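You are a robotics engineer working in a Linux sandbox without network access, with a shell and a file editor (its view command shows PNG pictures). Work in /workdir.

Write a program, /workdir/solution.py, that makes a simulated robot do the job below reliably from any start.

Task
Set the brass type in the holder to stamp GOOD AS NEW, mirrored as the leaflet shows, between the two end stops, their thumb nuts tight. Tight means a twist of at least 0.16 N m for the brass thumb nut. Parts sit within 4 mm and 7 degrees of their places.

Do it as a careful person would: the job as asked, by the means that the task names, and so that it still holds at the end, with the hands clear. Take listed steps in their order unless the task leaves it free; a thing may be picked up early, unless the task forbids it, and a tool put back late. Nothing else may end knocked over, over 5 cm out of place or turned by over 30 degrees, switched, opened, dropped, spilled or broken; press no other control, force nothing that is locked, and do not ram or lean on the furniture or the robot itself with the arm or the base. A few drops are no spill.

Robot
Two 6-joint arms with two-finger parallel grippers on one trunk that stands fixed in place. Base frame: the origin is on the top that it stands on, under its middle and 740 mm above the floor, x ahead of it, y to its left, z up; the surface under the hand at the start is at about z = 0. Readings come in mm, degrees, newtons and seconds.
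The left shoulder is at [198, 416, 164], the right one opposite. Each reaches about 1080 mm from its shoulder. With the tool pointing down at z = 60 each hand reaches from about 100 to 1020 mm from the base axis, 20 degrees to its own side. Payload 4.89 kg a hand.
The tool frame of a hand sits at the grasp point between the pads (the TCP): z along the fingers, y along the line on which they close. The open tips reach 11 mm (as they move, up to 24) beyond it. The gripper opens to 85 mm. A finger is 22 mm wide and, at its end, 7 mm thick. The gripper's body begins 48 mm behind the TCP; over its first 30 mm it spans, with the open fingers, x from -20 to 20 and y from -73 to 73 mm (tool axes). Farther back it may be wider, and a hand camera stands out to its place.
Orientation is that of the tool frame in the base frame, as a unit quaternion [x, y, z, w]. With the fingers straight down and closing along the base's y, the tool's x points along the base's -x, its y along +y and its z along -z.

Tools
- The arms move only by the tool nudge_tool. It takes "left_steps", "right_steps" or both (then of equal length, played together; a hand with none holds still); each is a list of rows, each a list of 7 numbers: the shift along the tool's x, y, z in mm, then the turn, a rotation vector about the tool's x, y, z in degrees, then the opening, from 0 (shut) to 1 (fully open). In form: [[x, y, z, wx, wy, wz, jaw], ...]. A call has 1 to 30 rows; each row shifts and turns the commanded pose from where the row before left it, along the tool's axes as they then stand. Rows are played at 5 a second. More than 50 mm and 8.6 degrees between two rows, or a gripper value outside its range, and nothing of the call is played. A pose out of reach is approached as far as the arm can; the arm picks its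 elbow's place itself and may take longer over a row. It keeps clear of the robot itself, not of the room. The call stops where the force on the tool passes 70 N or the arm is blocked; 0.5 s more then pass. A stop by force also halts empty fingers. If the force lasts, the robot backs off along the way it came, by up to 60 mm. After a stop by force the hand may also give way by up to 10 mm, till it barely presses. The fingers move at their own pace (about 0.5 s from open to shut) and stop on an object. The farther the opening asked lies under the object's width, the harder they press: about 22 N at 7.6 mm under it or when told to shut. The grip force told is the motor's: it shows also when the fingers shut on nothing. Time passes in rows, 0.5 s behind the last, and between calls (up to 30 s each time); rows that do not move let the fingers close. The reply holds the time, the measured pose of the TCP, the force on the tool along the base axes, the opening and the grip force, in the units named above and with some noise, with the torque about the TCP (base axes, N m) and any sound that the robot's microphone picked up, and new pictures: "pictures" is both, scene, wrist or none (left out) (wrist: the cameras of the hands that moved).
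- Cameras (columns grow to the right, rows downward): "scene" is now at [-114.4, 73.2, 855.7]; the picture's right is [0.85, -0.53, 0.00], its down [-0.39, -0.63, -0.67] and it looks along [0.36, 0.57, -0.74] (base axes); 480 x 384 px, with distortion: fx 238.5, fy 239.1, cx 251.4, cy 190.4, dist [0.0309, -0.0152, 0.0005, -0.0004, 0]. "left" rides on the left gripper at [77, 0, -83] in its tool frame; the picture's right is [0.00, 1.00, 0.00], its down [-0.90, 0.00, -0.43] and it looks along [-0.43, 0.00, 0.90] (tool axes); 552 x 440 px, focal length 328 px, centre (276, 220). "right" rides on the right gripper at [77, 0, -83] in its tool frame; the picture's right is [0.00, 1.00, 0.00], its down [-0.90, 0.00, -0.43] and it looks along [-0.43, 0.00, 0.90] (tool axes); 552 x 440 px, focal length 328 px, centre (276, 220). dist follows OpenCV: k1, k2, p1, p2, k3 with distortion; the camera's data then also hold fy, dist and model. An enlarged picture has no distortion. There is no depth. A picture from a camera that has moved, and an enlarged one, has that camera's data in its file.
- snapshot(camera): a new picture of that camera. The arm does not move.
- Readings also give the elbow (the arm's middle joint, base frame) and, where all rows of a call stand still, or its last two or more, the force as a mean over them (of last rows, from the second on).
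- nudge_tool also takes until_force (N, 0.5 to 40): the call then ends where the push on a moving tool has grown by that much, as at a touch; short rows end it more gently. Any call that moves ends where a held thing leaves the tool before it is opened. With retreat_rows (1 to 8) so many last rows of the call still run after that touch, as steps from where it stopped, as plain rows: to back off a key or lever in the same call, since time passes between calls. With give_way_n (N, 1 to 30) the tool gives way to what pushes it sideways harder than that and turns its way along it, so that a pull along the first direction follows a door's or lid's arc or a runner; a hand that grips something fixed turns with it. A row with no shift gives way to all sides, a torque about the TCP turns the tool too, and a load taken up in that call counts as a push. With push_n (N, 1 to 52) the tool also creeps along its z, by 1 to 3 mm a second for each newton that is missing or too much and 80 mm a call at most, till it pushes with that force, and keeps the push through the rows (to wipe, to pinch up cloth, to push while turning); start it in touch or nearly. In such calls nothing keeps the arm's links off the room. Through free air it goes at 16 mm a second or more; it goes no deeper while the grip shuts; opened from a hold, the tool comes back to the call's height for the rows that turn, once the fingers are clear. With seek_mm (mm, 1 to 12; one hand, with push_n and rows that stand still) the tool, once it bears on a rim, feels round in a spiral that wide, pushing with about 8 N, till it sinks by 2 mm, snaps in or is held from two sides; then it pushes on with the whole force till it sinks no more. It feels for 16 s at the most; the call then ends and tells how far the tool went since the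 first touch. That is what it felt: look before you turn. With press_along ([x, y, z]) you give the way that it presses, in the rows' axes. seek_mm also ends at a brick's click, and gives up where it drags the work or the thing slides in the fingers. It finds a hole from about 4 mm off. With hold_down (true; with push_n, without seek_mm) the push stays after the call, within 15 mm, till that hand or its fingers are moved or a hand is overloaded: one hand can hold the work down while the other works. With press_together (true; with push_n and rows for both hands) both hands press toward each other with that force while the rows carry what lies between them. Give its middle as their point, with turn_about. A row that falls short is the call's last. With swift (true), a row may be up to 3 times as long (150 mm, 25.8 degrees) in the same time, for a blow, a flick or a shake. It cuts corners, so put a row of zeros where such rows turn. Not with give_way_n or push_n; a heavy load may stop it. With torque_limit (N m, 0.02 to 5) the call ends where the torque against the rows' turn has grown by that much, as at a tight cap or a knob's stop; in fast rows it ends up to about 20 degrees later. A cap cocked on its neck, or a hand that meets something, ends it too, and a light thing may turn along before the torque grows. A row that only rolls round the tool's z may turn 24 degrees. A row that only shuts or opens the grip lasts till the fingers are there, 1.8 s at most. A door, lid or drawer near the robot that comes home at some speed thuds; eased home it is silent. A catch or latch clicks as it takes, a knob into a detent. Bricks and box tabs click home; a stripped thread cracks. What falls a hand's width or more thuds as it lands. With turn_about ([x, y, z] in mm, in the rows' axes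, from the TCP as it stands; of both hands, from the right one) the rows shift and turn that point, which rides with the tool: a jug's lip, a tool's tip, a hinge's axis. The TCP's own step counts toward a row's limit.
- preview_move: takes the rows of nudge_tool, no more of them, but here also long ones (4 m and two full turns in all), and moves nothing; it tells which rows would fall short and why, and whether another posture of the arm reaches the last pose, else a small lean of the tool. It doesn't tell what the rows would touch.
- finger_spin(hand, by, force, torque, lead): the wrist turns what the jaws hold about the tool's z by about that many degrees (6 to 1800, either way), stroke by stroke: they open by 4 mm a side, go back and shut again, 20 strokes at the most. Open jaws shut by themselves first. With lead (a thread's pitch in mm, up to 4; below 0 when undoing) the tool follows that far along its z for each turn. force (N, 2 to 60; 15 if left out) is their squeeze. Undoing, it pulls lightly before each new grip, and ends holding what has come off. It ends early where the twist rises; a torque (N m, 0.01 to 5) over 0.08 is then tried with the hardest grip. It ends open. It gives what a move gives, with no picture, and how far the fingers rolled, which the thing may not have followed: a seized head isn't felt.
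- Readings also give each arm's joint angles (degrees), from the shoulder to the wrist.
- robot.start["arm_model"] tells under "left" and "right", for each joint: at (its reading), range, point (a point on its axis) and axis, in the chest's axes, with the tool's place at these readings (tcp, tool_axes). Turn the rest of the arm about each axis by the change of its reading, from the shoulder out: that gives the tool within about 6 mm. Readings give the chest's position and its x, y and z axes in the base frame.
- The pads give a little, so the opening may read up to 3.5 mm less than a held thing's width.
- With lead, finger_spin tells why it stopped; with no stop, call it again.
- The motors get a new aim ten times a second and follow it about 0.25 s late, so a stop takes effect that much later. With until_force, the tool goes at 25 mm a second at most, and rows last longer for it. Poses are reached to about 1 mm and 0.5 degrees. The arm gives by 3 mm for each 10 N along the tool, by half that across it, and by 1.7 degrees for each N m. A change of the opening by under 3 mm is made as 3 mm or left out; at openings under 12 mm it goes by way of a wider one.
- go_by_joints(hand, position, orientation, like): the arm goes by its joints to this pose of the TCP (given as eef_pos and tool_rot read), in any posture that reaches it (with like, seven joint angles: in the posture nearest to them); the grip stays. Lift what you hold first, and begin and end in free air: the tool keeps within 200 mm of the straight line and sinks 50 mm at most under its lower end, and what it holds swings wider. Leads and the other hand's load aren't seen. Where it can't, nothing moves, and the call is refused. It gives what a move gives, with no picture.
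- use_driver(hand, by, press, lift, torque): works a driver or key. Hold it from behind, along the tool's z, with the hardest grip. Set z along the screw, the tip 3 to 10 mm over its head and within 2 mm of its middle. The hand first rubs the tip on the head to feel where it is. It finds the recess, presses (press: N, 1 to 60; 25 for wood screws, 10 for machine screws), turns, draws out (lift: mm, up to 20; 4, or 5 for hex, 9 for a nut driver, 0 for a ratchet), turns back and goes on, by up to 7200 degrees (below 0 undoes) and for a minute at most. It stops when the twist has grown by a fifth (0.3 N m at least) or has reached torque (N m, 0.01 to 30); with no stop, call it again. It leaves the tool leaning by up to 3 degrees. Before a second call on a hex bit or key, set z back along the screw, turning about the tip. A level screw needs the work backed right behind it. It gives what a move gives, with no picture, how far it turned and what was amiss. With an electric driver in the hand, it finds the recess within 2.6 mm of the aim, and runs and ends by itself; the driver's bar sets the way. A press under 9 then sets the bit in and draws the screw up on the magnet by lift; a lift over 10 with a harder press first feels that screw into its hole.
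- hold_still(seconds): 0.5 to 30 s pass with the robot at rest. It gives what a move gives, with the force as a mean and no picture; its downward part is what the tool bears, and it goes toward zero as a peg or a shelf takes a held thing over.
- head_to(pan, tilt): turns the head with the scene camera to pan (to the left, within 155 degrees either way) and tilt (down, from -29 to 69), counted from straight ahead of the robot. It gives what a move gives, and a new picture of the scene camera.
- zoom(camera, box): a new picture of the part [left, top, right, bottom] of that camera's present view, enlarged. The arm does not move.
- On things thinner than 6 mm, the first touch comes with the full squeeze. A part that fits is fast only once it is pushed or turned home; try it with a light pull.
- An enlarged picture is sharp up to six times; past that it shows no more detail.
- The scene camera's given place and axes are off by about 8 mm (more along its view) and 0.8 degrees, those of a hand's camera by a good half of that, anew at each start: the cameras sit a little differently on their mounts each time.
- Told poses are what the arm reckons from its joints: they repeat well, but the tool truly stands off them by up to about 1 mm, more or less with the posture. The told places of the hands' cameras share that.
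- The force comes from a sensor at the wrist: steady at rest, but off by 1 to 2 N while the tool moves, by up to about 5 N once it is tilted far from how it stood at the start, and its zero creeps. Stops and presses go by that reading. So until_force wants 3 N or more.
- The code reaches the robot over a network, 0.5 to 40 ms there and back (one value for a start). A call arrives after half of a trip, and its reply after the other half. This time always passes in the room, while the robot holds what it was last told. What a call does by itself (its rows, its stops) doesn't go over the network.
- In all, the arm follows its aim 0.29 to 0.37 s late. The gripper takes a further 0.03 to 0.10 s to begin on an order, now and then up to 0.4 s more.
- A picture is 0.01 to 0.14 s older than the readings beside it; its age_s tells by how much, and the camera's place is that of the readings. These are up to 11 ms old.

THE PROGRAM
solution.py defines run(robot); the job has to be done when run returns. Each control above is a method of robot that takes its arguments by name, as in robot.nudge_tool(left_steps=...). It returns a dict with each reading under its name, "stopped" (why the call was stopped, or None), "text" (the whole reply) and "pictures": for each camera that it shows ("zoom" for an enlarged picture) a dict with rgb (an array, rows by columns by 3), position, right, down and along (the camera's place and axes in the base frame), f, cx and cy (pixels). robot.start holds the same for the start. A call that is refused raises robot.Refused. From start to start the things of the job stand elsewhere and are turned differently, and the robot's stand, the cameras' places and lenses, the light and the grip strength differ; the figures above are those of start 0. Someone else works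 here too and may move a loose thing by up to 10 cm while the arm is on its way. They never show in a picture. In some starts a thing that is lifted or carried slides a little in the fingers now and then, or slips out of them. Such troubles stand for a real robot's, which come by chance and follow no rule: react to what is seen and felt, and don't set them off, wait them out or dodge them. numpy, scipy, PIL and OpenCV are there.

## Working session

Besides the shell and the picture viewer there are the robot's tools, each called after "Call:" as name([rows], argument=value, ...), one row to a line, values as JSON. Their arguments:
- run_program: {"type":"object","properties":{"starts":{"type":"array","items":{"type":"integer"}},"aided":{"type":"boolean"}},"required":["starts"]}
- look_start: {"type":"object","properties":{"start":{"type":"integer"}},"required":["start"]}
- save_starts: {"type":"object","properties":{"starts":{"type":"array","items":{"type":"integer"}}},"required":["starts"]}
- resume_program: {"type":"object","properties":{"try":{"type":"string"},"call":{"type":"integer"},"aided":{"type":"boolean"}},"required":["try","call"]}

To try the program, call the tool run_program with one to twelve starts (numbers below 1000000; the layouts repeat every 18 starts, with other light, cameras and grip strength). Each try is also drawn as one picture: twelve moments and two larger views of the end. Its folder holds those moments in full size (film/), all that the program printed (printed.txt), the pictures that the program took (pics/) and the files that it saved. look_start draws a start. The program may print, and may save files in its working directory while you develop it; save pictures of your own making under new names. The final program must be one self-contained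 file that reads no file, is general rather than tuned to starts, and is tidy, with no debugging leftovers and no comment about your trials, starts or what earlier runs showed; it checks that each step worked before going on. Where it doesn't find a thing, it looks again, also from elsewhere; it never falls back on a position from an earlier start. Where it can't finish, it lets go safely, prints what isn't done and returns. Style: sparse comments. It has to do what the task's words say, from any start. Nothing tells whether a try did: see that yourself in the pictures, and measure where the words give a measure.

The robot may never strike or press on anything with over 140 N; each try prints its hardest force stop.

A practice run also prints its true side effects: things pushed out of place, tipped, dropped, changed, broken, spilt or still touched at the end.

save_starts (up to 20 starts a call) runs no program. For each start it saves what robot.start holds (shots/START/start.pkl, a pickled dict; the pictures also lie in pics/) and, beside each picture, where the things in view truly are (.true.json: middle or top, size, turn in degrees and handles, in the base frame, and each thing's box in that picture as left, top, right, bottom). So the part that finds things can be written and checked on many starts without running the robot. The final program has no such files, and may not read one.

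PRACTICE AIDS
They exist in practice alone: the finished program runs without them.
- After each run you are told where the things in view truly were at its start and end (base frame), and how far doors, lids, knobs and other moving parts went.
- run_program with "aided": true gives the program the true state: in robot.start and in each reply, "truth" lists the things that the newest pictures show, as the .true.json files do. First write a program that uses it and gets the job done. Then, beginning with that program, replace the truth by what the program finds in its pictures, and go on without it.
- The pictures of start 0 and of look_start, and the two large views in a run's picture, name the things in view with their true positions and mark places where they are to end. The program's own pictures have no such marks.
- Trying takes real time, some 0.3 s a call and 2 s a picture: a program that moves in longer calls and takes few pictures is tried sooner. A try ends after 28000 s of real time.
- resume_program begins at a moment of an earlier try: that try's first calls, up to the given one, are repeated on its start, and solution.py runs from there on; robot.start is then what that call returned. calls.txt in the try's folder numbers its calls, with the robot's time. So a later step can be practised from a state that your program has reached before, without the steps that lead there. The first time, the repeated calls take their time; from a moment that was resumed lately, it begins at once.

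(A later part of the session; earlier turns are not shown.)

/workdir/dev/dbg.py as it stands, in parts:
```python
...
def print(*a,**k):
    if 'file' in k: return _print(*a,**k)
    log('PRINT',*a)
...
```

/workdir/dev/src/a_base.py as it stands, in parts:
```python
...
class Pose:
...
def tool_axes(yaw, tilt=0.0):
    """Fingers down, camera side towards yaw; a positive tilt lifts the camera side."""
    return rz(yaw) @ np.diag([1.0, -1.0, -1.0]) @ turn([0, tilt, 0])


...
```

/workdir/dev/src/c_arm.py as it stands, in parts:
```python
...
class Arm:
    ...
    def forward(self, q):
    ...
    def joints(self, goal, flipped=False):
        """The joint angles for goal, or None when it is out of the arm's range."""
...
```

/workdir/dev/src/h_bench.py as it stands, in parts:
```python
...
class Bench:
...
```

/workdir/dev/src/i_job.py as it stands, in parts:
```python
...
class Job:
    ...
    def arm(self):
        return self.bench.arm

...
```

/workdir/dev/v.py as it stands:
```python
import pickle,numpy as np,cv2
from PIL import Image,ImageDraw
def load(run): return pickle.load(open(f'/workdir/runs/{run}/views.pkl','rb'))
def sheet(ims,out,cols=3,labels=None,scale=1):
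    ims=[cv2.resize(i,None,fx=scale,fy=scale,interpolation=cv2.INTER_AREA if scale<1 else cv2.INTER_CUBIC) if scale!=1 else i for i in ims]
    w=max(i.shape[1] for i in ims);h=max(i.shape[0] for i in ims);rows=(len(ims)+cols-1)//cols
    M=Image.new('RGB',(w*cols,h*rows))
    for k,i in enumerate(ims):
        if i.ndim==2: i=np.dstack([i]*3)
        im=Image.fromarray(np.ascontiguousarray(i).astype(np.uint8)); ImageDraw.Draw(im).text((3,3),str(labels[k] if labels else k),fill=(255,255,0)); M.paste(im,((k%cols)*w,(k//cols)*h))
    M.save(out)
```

```bash
cd /workdir/runs; sed -n '/== step 1nut/,$p' 022_start36/log.txt | head -24 | cut -c1-170; tail -8 022_start36/log.txt | cut -c1-170; echo;  sed -n '/FORCED/,/== step 2G/p' 022_start21/log.txt | cut -c1-150; echo; sed -n '/FORCED/,/== step 2G/p' 022_start45/log.txt | grep -E "took|released|lower|seek|PRINT|STOP|held|look" | cut -c1-150
```

```text
 108 == step 1nut
 109 plan left F (353.3,611.8,27.9|-48,-25.0) 35.3 -> (157.4,625.1,21.9|0,65.0) DETOUR
 109 bar left (157.4,625.1,21.9|0,65.0)
 109 plan left F (353.3,611.8,27.9|-48,-25.0) 35.3 -> (132.4,625.1,21.9|0,65.0) DETOUR
 109 bar left (132.4,625.1,21.9|0,65.0)
 109 plan left F (353.3,611.8,27.9|-48,-25.0) 35.3 -> (339.6,878.0,21.9|90,65.0) DETOUR
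 118 look v41 nut(346.4,619.4,6.0|-198 h11 s1.00) -> nut(346.7,618.4,6.3|-198 h11 s1.00)
 118 plan left F (348.8,608.4,28.2|-78,-25.0) 35.3 -> (339.6,878.0,21.9|90,65.0) DETOUR
 126 took v42 23.2 [-0.1  0.  24.3] s0.98 [ 0.  -0.4 -0. ]
 128 bar left (339.6,878.0,21.9|90,65.0)
 128 bar left (364.6,877.9,22.0|90,65.0)
 128 bar left (339.6,902.9,22.0|90,65.0)
 128 bar left (364.6,902.9,22.0|90,65.0)
 128 bar left (138.4,284.5,22.0|45,65.0)
 128 bar left (163.4,259.5,22.0|45,65.0)
 128 PRINT there is no free spot for the nut
 128 bar left (374.0,859.3,22.0|45,65.0)
 128 bar left (374.1,884.3,22.0|45,65.0)
 128 bar left (367.6,899.8,22.0|0,65.0)
 128 bar left (399.1,884.3,22.0|45,65.0)
 128 bar left (392.6,899.8,22.0|0,65.0)
 128 bar left (349.1,909.3,22.0|45,65.0)
 128 PRINT there is no free spot for the nut
 128 bar left (374.1,909.3,22.0|45,65.0)
 128 bar left (107.0,275.1,22.0|0,65.0)
 128 bar left (399.1,934.3,22.0|45,65.0)
 128 bar left (392.7,949.8,22.0|0,65.0)
 128 bar left (289.7,952.9,22.0|90,65.0)
 128 bar left (319.7,952.9,22.0|90,65.0)
 128 PRINT there is no free spot for the nut
 376 released (349.5,609.2,28.3|-78,-24.5)
 378 end real 587.6 43

  96 FORCED nut flip
  96 == step 1nut
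  97 plan left  (390.5,85.7,27.3|132,-25.0) 35.3 -> (364.0,21.6,21.9|270,65.0) DETOUR
 101 look v40 nut(397.3,78.1,5.4|-168 h11 s1.00) -> nut(397.4,77.5,5.9|-168 h11 s1.00)
 101 plan left  (390.6,85.1,27.8|132,-25.0) 35.3 -> (364.0,21.6,21.9|270,65.0) DETOUR
 107 took v41 22.3 [ 0.3 -0.  23.9] s0.98 [-0.6  0.3  0.3]
 121 STOP stopped in row 12 (left hand): the arm was blocked (forearm on something outside); the commanded pose is now the measured one
 122 released (363.8,23.5,36.9|-90,64.9)
 124 plan left  (364.0,-14.6,27.4|-90,-25.0) 35.3 -> (154.1,34.5,21.7|90,65.0) DETOUR
 124 bar left (154.1,34.5,21.7|90,65.0)
 124 plan left  (364.0,-14.6,27.4|-90,-25.0) 35.3 -> (138.6,175.3,21.7|0,65.0) DETOUR
 124 bar left (138.6,175.3,21.7|0,65.0)
 124 plan left  (364.0,-14.6,27.4|-90,-25.0) 35.3 -> (363.8,-34.5,21.7|270,65.0) DETOUR
 131 look v43 nut(363.9,1.6,11.7|-90 h23 s1.00) -> nut(367.8,1.0,11.7|-95 h23 s1.00)
 131 plan left  (366.4,-15.2,27.5|265,-25.0) 35.3 -> (113.6,150.3,21.7|0,65.0) DETOUR
 131 bar left (113.6,150.3,21.7|0,65.0)
 131 plan left  (366.4,-15.2,27.5|265,-25.0) 35.3 -> (168.5,239.0,21.7|45,65.0) DETOUR
 137 look v44 nut(367.8,1.0,11.7|-95 h23 s1.00) -> nut(368.4,0.4,11.5|-94 h23 s1.00)
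 137 plan left  (367.2,-15.7,27.3|266,-25.0) 35.3 -> (168.5,239.0,21.7|45,65.0) DETOUR
 145 STOP stopped in row 4 (left hand): the held thing left the tool; the commanded pose is now the measured one
 146 FAILED take the grip on the nut is wrong
 146 PRINT the grip on the nut is wrong
 148 plan left  (367.2,-15.7,27.3|266,-25.0) 35.3 -> (168.5,239.0,21.7|45,65.0) DETOUR
 165 locate v47-50 [368.4   0.4  11.5] nut(358.0,12.0,5.9|18 h11 s0.97) tilt 1
 165 locate v47-50 [368.4   0.4  11.5] space(357.8,10.8,6.7|-212 h20 s0.26) tilt 76
 165 look v50 nut(368.4,0.4,11.5|-94 h23 s1.00) -> nut(358.0,12.0,5.9|18 h11 s1.00)
 165 plan left  (358.0,12.0,26.8|168,0.0) 35.3 -> (258.9,-33.3,59.8|270,0.0) 
 165 plan left  (358.0,12.0,26.8|168,0.0) 35.3 -> (258.9,-33.3,59.8|270,0.0) 
 179 look v51 nut(358.0,12.0,5.9|18 h11 s1.00) -> nut(357.5,12.4,6.6|-0 h11 s0.87)
 179 plan left  (357.5,12.4,26.8|180,0.0) 35.3 -> (258.9,-33.3,59.8|270,0.0) 
 184 took v52 22.3 [-0.3  0.  21.4] s0.88 [ 0.2 -0.4  0.4]
 189 held [ 0.2  0.1 20.1] s0.97 [ 0.5  0.1 -1.3 -0.   0.  -0. ]
 189 holder v53 [258.7 100.    0. ] -0.2 share 0.94 [-0.3  0.   0.1 -0. ]
 194 lower 1.3 [-0.2 -0.5  1.3] [ 0.2 -0.6  0.4]
 343 STOP the twist at the wrist rose to the torque asked for
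 354 check v54 True nut(258.1,-33.6,39.5|-0 h11 s0.93) [-0.1 -0.3  1.  -0.   0.  -0. ]
 354 == step 2G

 108 look v40 nut(396.7,68.7,5.9|-54 h11 s1.00) -> nut(396.7,70.3,6.3|-54 h11 s1.00)
 114 took v41 23.2 [ 0.9 -0.  24. ] s0.97 [-0.2  0.6  0.4]
 132 released (389.9,295.7,21.7|-90,65.0)
 138 look v43 nut(389.9,273.6,11.7|-270 h23 s1.00) -> nut(391.0,272.8,12.0|90 h23 s1.00)
 145 took v44 23.2 [-7.7  0.  20.5] s0.95 [-0.4 -0.4  0.4]
 163 released (219.2,213.3,21.9|45,65.2)
 167 look v46 nut(230.1,224.2,5.5|-135 h11 s1.00) -> nut(230.7,225.6,6.9|-135 h11 s0.91)
 173 took v47 23.2 [-0.3 -0.  21.6] s0.99 [-0.4 -0.2  0.5]
 184 held [ 0.6 -0.  20.1] s0.95 [ 0.9 -0.  -1.5 -0.  -0.3 -0. ]
 189 lower 4.4 [ 0.3 -0.6  4.4] [-1.  -0.3 -1. ]
 195 STOP stopped in row 3 (left hand): it sank and bears again, or is held from two sides; the commanded pose is now the measured one
 195 seek [308.5  15.8  59.7]
 195 PRINT the nut does not take the thread this way up
 206 released (389.5,224.3,26.6|270,0.2)
 216 look v50 nut(389.5,223.6,5.5|-180 h11 s1.00) -> nut(389.4,224.3,6.0|-180 h11 s1.00)
 223 took v51 23.2 [ 0.1 -0.  24.2] s0.98 [-0.   1.   0.5]
 241 released (414.6,295.4,22.4|270,65.3)
 246 look v53 nut(414.6,273.4,11.7|-159 h23 s1.00) -> nut(415.0,272.5,12.0|-164 h23 s1.00)
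 253 took v54 23.2 [-8.2  0.  21.2] s0.95 [ 0.  -0.6  0.3]
 271 released (204.7,133.2,22.9|90,65.2)
 275 look v56 nut(204.6,148.9,5.5|0 h11 s1.00) -> nut(204.8,150.0,7.1|-0 h11 s0.97)
 281 took v57 23.2 [ 0.8 -0.  21.2] s0.90 [ 0.1 -0.4  0.5]
 290 held [ 1.4  0.  19.7] s0.93 [ 0.5  0.  -1.5  0.  -0.5 -0. ]
 295 lower 1.4 [-0.  -0.6  1.4] [-0.7 -0.4  0.7]
 444 STOP the twist at the wrist rose to the torque asked for
```

```bash
cd /workdir/runs; sed -n '/ 185 PRINT/,/== step 2G/p' 022_start49/log.txt | grep -E "took|released|lower|seek|PRINT|STOP|held|look|search" | cut -c1-150; echo ...; sed -n '/== step 9space/,/== step 10N/p' 022_start49/log.txt | cut -c1-150 | grep -v " bar " | head -40; echo ...;  sed -n '/== step 14nut/,$p' 022_start49/log.txt | grep -E "took|released|lower|seek|PRINT|STOP|held|look|search|check" | cut -c1-150
```

```text
 185 PRINT the nut does not take the thread this way up
 195 released (340.1,126.2,26.5|270,0.9)
 199 look v50 nut(340.2,125.4,5.5|-180 h11 s1.00) -> nut(340.1,126.0,5.9|-180 h11 s1.00)
 204 took v51 22.4 [ 0.1 -0.  24.1] s0.99 [ 0.5 -0.8  0.6]
 222 released (365.9,4.1,23.3|90,64.9)
 228 look v53 nut(366.0,26.0,11.7|-90 h23 s1.00) -> nut(362.7,26.4,12.0|-90 h23 s1.00)
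 235 took v54 23.1 [-8.   0.  20.9] s0.86 [0.2 0.4 0.5]
 241 STOP stopped in row 9 (left hand): the held thing left the tool; the commanded pose is now the measured one
 241 PRINT the nut slipped out of the fingers
 249 search nut [155.3  72.8  75.6] -> nut(368.8,90.4,5.7|78 h11 s1.00)
 255 look v64 nut(368.8,90.4,5.7|78 h11 s1.00) -> nut(368.0,91.1,7.1|78 h11 s0.90)
 260 took v65 22.4 [ 0.3  0.  21.5] s0.94 [ 0.6 -0.2  0.7]
 266 held [ 0.8  0.  19.9] s0.94 [ 0.5  0.  -1.6 -0.  -0.1 -0. ]
 271 lower 2.1 [ 0.3 -0.3  2.1] [ 0.2 -0.1  0. ]
 410 STOP the twist at the wrist rose to the torque asked for
...
 702 == step 9space
 702 plan left  (212.2,-278.2,36.3|50,0.0) 33.0 -> (259.9,139.4,58.3|90,0.0) 
 709 parked right
 719 plan left  (203.8,-288.2,36.3|230,0.0) 33.0 -> (259.9,139.4,58.3|90,0.0) 
 719 plan left  (212.2,-278.2,36.3|230,0.0) 33.0 -> (259.9,139.4,58.3|-90,0.0) 
 719 plan left  (203.8,-288.2,36.3|50,0.0) 33.0 -> (259.9,139.4,58.3|-90,0.0) 
 719 plan left  (208.0,-283.2,37.1|140,0.0) 24.0 -> (340.0,100.9,37.0|270,0.0) DETOUR
 721 plan left  (208.0,-283.2,37.1|-40,-0.0) 24.0 -> (340.0,100.9,37.0|270,-0.0) DETOUR
 721 plan left  (214.7,-288.8,33.6|140,20.0) 24.0 -> (340.0,109.6,33.5|270,20.0) DETOUR
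 726 look v113 space(208.0,-283.2,9.6|-40 h19 s0.91) -> space(210.4,-282.3,9.8|-221 h19 s0.73)
 726 plan left  (215.4,-276.5,30.7|229,20.0) 33.0 -> (340.0,108.5,30.4|270,20.0) DETOUR
 726 plan left  (215.4,-276.5,30.7|229,20.0) 33.0 -> (340.0,108.5,30.4|270,20.0) DETOUR
 748 parked left
 756 parked right
 779 parked left
 791 parked right
 824 parked left
 831 locate v115-117 [ 211.4 -280.2   10.7] space(209.7,-280.8,20.8|-41 h20 s0.78) tilt 2
 831 locate v115-117 [ 211.4 -280.2   10.7] nut(209.5,-280.3,21.1|-129 h23 s0.34) tilt 89
 831 look v117 space(210.4,-282.3,9.8|-221 h19 s0.73) -> space(209.7,-280.8,20.8|-41 h20 s1.00)
 831 plan right  (217.0,-286.4,45.8|139,20.0) 24.0 -> (340.0,110.6,34.2|270,21.6) DETOUR
 831 plan right  (217.0,-286.4,45.8|139,20.0) 24.0 -> (340.0,110.6,34.2|270,21.6) DETOUR
 836 plan right  (214.3,-274.7,41.8|229,20.0) 33.0 -> (340.0,108.0,30.6|270,18.7) DETOUR
 846 parked right
 867 parked left
 879 parked right
 914 parked left
 921 locate v119-121 [ 209.7 -278.8   10.7] space(209.8,-280.7,20.8|-40 h19 s0.76) tilt 1
 921 locate v119-121 [ 209.7 -278.8   10.7] nut(210.4,-280.8,21.3|53 h24 s0.35) tilt 88
 921 look v121 space(209.7,-280.8,20.8|-41 h20 s1.00) -> space(209.8,-280.7,20.8|-40 h19 s1.00)
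 921 plan right  (214.4,-274.6,41.7|230,20.0) 33.0 -> (340.0,108.4,30.5|270,19.7) DETOUR
 921 plan right  (214.4,-274.6,41.7|230,20.0) 33.0 -> (340.0,108.4,30.5|270,19.7) DETOUR
 930 look v122 space(209.8,-280.7,20.8|-40 h19 s1.00) -> space(210.0,-280.8,19.9|-40 h19 s0.79)
 930 plan right  (214.6,-274.7,40.9|230,20.0) 33.0 -> (340.0,108.4,30.5|270,19.7) DETOUR
 936 took v123 20.8 [-0.3  0.  23. ] s0.76 [-0.1 -0.2 -0.2]
 949 released (339.9,108.5,31.4|-90,20.0)
 951 plan right  (339.9,107.4,36.3|-90,0.0) 33.0 -> (259.9,139.4,58.3|-90,0.0) 
 953 look v125 space(339.9,100.9,9.5|0 h19 s1.00) -> space(339.8,100.7,8.9|0 h19 s0.87)
 953 plan right  (339.8,107.2,36.3|-90,0.0) 33.0 -> (259.9,139.4,58.3|-90,0.0) 
 958 took v126 20.8 [ 6.7 -0.  26.6] s0.97 [ 0.1 -0.2 -0.2]
...
1300 search nut [260.  100.7   0. ] -> nut(141.9,70.0,12.1|-99 h23 s1.00)
1313 look v227 nut(141.9,70.0,12.1|-99 h23 s1.00) -> nut(141.9,69.8,12.3|-98 h23 s1.00)
1322 took v228 23.1 [-7.9  0.  21. ] s0.92 [-0.1 -0.9  0. ]
1334 released (364.8,117.3,22.7|-90,64.8)
1339 look v230 nut(364.8,101.6,5.5|-270 h11 s1.00) -> nut(364.7,100.4,6.8|-270 h11 s0.90)
1345 took v231 23.1 [-0.1 -0.  20.8] s0.96 [0.3 0.3 0.5]
1348 held [ 0.7 -0.  19.5] s0.95 [ 0.8 -0.  -1.3  0.  -0.5  0. ]
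1354 lower -1.0 [ 0.1 -0.3 -1. ] [-1.9 -0.9 -1.2]
1663 check v233 True nut(260.2,233.2,39.5|0 h11 s0.86) [ 0.7 -0.2  1.  -0.   0.  -0. ]
1663 PRINT the nut does not get tight
1672 look v234 nut(259.5,233.3,38.5|-180 h11 s1.00) -> nut(260.0,233.4,39.0|-180 h11 s1.00)
1678 took v235 23.1 [-0.7  0.  22.9] s0.91 [0.2 0.9 0.4]
1696 released (365.1,96.9,22.8|-90,65.3)
1702 look v237 nut(365.2,76.3,11.7|-139 h23 s1.00) -> nut(366.3,75.4,12.0|-142 h23 s1.00)
1709 took v238 23.1 [-8.   0.  20.7] s0.95 [-0.2 -0.4  0.3]
1710 STOP stopped in row 4 (right hand): the held thing left the tool; the commanded pose is now the measured one
1710 PRINT the nut slipped out of the fingers
1747 search nut [366.5  75.   77.3] -> nut(360.8,2.0,12.1|-17 h23 s1.00)
1759 look v251 nut(360.8,2.0,12.1|-17 h23 s1.00) -> nut(360.7,1.8,12.3|-16 h23 s1.00)
1768 took v252 21.6 [-0.5  0.  23.3] s0.95 [ 0.3 -0.1  0.1]
1778 released (340.3,101.2,40.0|-90,0.1)
1784 look v254 nut(340.3,101.6,11.7|90 h23 s1.00) -> nut(339.9,101.4,12.0|90 h23 s1.00)
1790 took v255 23.1 [-8.1  0.  21.7] s0.92 [-0.1 -0.6  0.2]
1791 STOP stopped in row 4 (right hand): the held thing left the tool; the commanded pose is now the measured one
1791 PRINT the nut slipped out of the fingers
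1801 search nut [339.4 100.7  75.6] -> nut(388.5,182.0,5.8|-258 h11 s1.00)
1807 look v264 nut(388.5,182.0,5.8|-258 h11 s1.00) -> nut(387.2,180.8,6.8|-258 h11 s0.86)
1813 took v265 23.1 [-0.1  0.  21.2] s0.93 [-0.1 -0.3  0.4]
1817 held [ 0.4 -0.1 20. ] s0.85 [ 0.5 -0.1 -1.2 -0.  -2.1 -0. ]
1822 lower 1.6 [ 0.2 -0.2  1.6] [-2.3 -0.7 -1.1]
1873 STOP the grip shut on nothing
1878 check v267 True nut(259.5,233.6,39.3|0 h11 s0.84) [ 0.2  0.2  0.8 -0.   0.  -0. ]
1878 PRINT the nut does not get tight
1880 look v268 nut(259.4,233.5,38.5|0 h11 s1.00) -> nut(259.5,234.0,38.8|0 h11 s1.00)
1886 took v269 22.9 [ 0.  0. 21.] s0.61 [-0.1  1.2  0.2]
2197 check v270 True nut(259.0,233.4,39.5|0 h11 s0.84) [-0.4 -0.1  1.   0.  -0.  -0. ]
2197 PRINT the nut does not get tight
2206 look v271 nut(259.4,233.5,38.5|-180 h11 s1.00) -> nut(258.9,233.7,39.0|-180 h11 s1.00)
2212 took v272 22.4 [-0.9  0.  22.9] s0.94 [0.2 0.6 0.4]
2230 released (364.6,121.6,23.2|-90,65.0)
2236 look v274 nut(364.6,101.2,11.7|-89 h23 s1.00) -> nut(361.5,100.2,12.0|-149 h23 s1.00)
2242 took v275 23.1 [-8.3  0.  20. ] s0.89 [ 0.1 -0.7  0.3]
2260 released (365.1,9.9,22.7|90,64.9)
2265 look v277 nut(365.1,24.5,5.5|0 h11 s1.00) -> nut(365.3,25.5,7.0|0 h11 s0.88)
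2271 took v278 23.1 [-0.5  0.  21.5] s0.97 [-0.1  0.2  0.4]
2278 STOP stopped in row 25 (right hand): the held thing left the tool; the commanded pose is now the measured one
2278 PRINT the nut slipped out of the fingers
2314 search nut [310.2 262.4  72.4] -> nut(323.6,254.6,6.4|-191 h11 s1.00)
2327 look v291 nut(323.6,254.6,6.4|-191 h11 s1.00) -> nut(323.5,254.6,6.7|-0 h11 s0.87)
2332 took v292 22.9 [-0.2  0.  21. ] s0.87 [-0.1  0.1  0.5]
2336 held [ 0.3 -0.1 19.9] s0.87 [ 0.4 -0.1 -1.1 -0.  -1.6 -0. ]
2341 lower 1.1 [ 0.2 -0.4  1.1] [-1.8  0.3 -1. ]
2494 STOP the twist at the wrist rose to the torque asked for
2499 check v294 True nut(259.5,232.7,39.9|0 h11 s0.96) [ 0.2 -0.8  1.4 -0.  -0.  -0. ]
2503 check v295 True A(259.9,103.4,33.6|0 h23 s1.05) [-0.1 -0.2  0.1 -0.  -0.   0.1]
2503 check v295 True S(259.6,118.9,33.6|-1 h23 s0.67) [-0.4 -0.3  0.1 -0.  -0.  -1.4]
2503 check v295 True N(260.0,145.9,33.6|-0 h23 s0.99) [ 0.1 -0.6  0.1  0.   0.  -0.2]
2503 check v295 True E(260.1,161.5,33.6|0 h23 s0.98) [ 0.2 -0.7  0.1  0.   0.  -0. ]
2503 check v296 True W(259.3,181.1,33.4|0 h23 s0.99) [-0.6 -1.  -0.1  0.   0.   0. ]
2503 check v296 True nut(259.8,233.4,39.2|0 h11 s0.92) [-0.  -0.3  0.7 -0.  -0.  -0. ]
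2505 check v297 True nut(260.0,-32.9,39.0|0 h11 s0.77) [-0.   0.2  0.5  0.   0.  -0. ]
2505 check v297 True G(260.2,15.1,33.5|-0 h23 s0.94) [ 0.2  0.3  0.  -0.  -0.  -0.4]
2505 check v297 True O(259.8,34.7,33.8|0 h23 s0.83) [-0.2  0.3  0.3  0.  -0.   0.2]
2505 check v298 True O(259.9,54.7,33.7|0 h23 s0.95) [-0.1  0.1  0.2  0.  -0.  -0. ]
2505 check v298 True D(259.9,73.8,33.5|0 h23 s1.00) [ 0.   0.1  0.   0.  -0.   0.3]
```

```bash
cd /workdir/dev; cat > t22.py <<'E'
from lib import *
np.set_printoptions(suppress=True,precision=0,linewidth=200)
class R: pass
r=R(); r.start=pickle.load(open('/workdir/shots/3/start.pkl','rb'))
Rr,L=Bench(r).arms
print(L.limits)
def show(arm,p,yaw,tilt,f=False):
    q=arm.joints(Pose(p,tool_axes(yaw,tilt)),f)
    if q is None: print(p,yaw,tilt,None); return
    pose,ax,pv=arm.forward(q); print(arm.side,p,yaw,tilt,q,*pv[2:])
show(L,[400,420,50],180,0)
print('blocked'); show(L,[363.8,23.5,36.9],270,65)
print('ok')
for a in (([389.9,295.7,21.7],270),([219.2,213.3,21.9],45),([204.7,133.2,22.9],90),([365.9,4.1,23.3],90)): show(L,*a,65)
for a in (([364.8,117.3,22.7],270),([365.1,9.9,22.7],90)): show(Rr,*a,65)
show(L,[363.8,23.5,25],270,55)
show(L,[339.6,878,22],90,65,True)
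for r_ in (200,300,400,450,500,550): show(L,[60+r_,420,97],180,0,True)
E
python3 t22.py; ls /workdir/runs/022_start21/film | head -20
```

```text
[[-170.  170.]
 [ -95.  112.]
 [   2.  164.]
 [ -66.  273.]
 [-170.  170.]
 [-175.  175.]]
left [400, 420, 50] 180 0 [-23.  -6. 145. 139.  90. -23.] [ 20. 395. 586.] [258. 497. 292.] [308. 381. 292.] [400. 420. 192.]
blocked
left [363.8, 23.5, 36.9] 270 65 [  8.  37. 147. 200.  26. 108.] [314. 378. 502.] [286. 382. 111.] [269. 256. 111.] [364. 152.  97.]
ok
left [389.9, 295.7, 21.7] 270 65 [-39.  16. 143. 106.  45.  27.] [157. 490. 572.] [264. 576. 204.] [344. 478. 204.] [390. 425.  82.]
left [219.2, 213.3, 21.9] 45 65 [ 68.  20. 143. 124. 147. -45.] [109. 282. 563.] [152. 178. 188.] [ 34. 130. 188.] [128. 122.  82.]
left [204.7, 133.2, 22.9] 90 65 [ 59.  32. 111.  81. 118. -14.] [168. 224. 525.] [290.  20. 213.] [180. -45. 213.] [205.   4.  83.]
left [365.9, 4.1, 23.3] 90 65 [ 53.  49.  76.  66. 123. -17.] [247. 157. 440.] [438. -99. 212.] [ 336. -175.  212.] [ 366. -125.   83.]
right [364.8, 117.3, 22.7] 270 65 [ 59.  65.  44.  48. 118. -14.] [255. -87. 342.] [448. 229. 213.] [339. 296. 213.] [364. 246.  83.]
right [365.1, 9.9, 22.7] 90 65 [ 13.  44. 142. 212.  28. 119.] [ 344. -345.  471.] [ 308. -354.   80.] [ 278. -230.   80.] [ 365. -119.   83.]
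left [363.8, 23.5, 25] 270 55 [ 11.  31. 146. 193.  37. 109.] [274. 370. 528.] [295. 365. 137.] [269. 241. 137.] [364. 140. 107.]
left [339.6, 878, 22] 90 65 [ -62.   26.  123.   31. -115.   13.] [153. 579. 547.] [250. 760. 213.] [362. 700. 213.] [340. 749.  82.]
left [260, 420, 97] 180 0 [-42.  -8. 137. -51. -90. 138.] [ 23. 377. 585.] [249. 581. 339.] [334. 487. 339.] [260. 420. 239.]
left [360, 420, 97] 180 0 [-27.   8. 120. -51. -90. 153.] [119. 442. 584.] [393. 578. 339.] [449. 465. 339.] [360. 420. 239.]
left [460, 420, 97] 180 0 [-20.  21. 103. -56. -90. 160.] [207. 465. 560.] [512. 573. 339.] [554. 453. 339.] [460. 420. 239.]
left [510, 420, 97] 180 0 [-17.  27.  94. -59. -90. 163.] [247. 471. 542.] [568. 571. 339.] [605. 450. 339.] [510. 420. 239.]
left [560, 420, 97] 180 0 [-16.  33.  84. -63. -90. 164.] [287. 476. 519.] [622. 569. 339.] [656. 447. 339.] [560. 420. 239.]
[610, 420, 97] 180 0 None
00_0s.png
01_23s.png
02_60s.png
03_86s.png
04_114s.png
05_143s.png
06_259s.png
07_382s.png
08_473s.png
09_591s.png
10_814s.png
11_1006s.png
```

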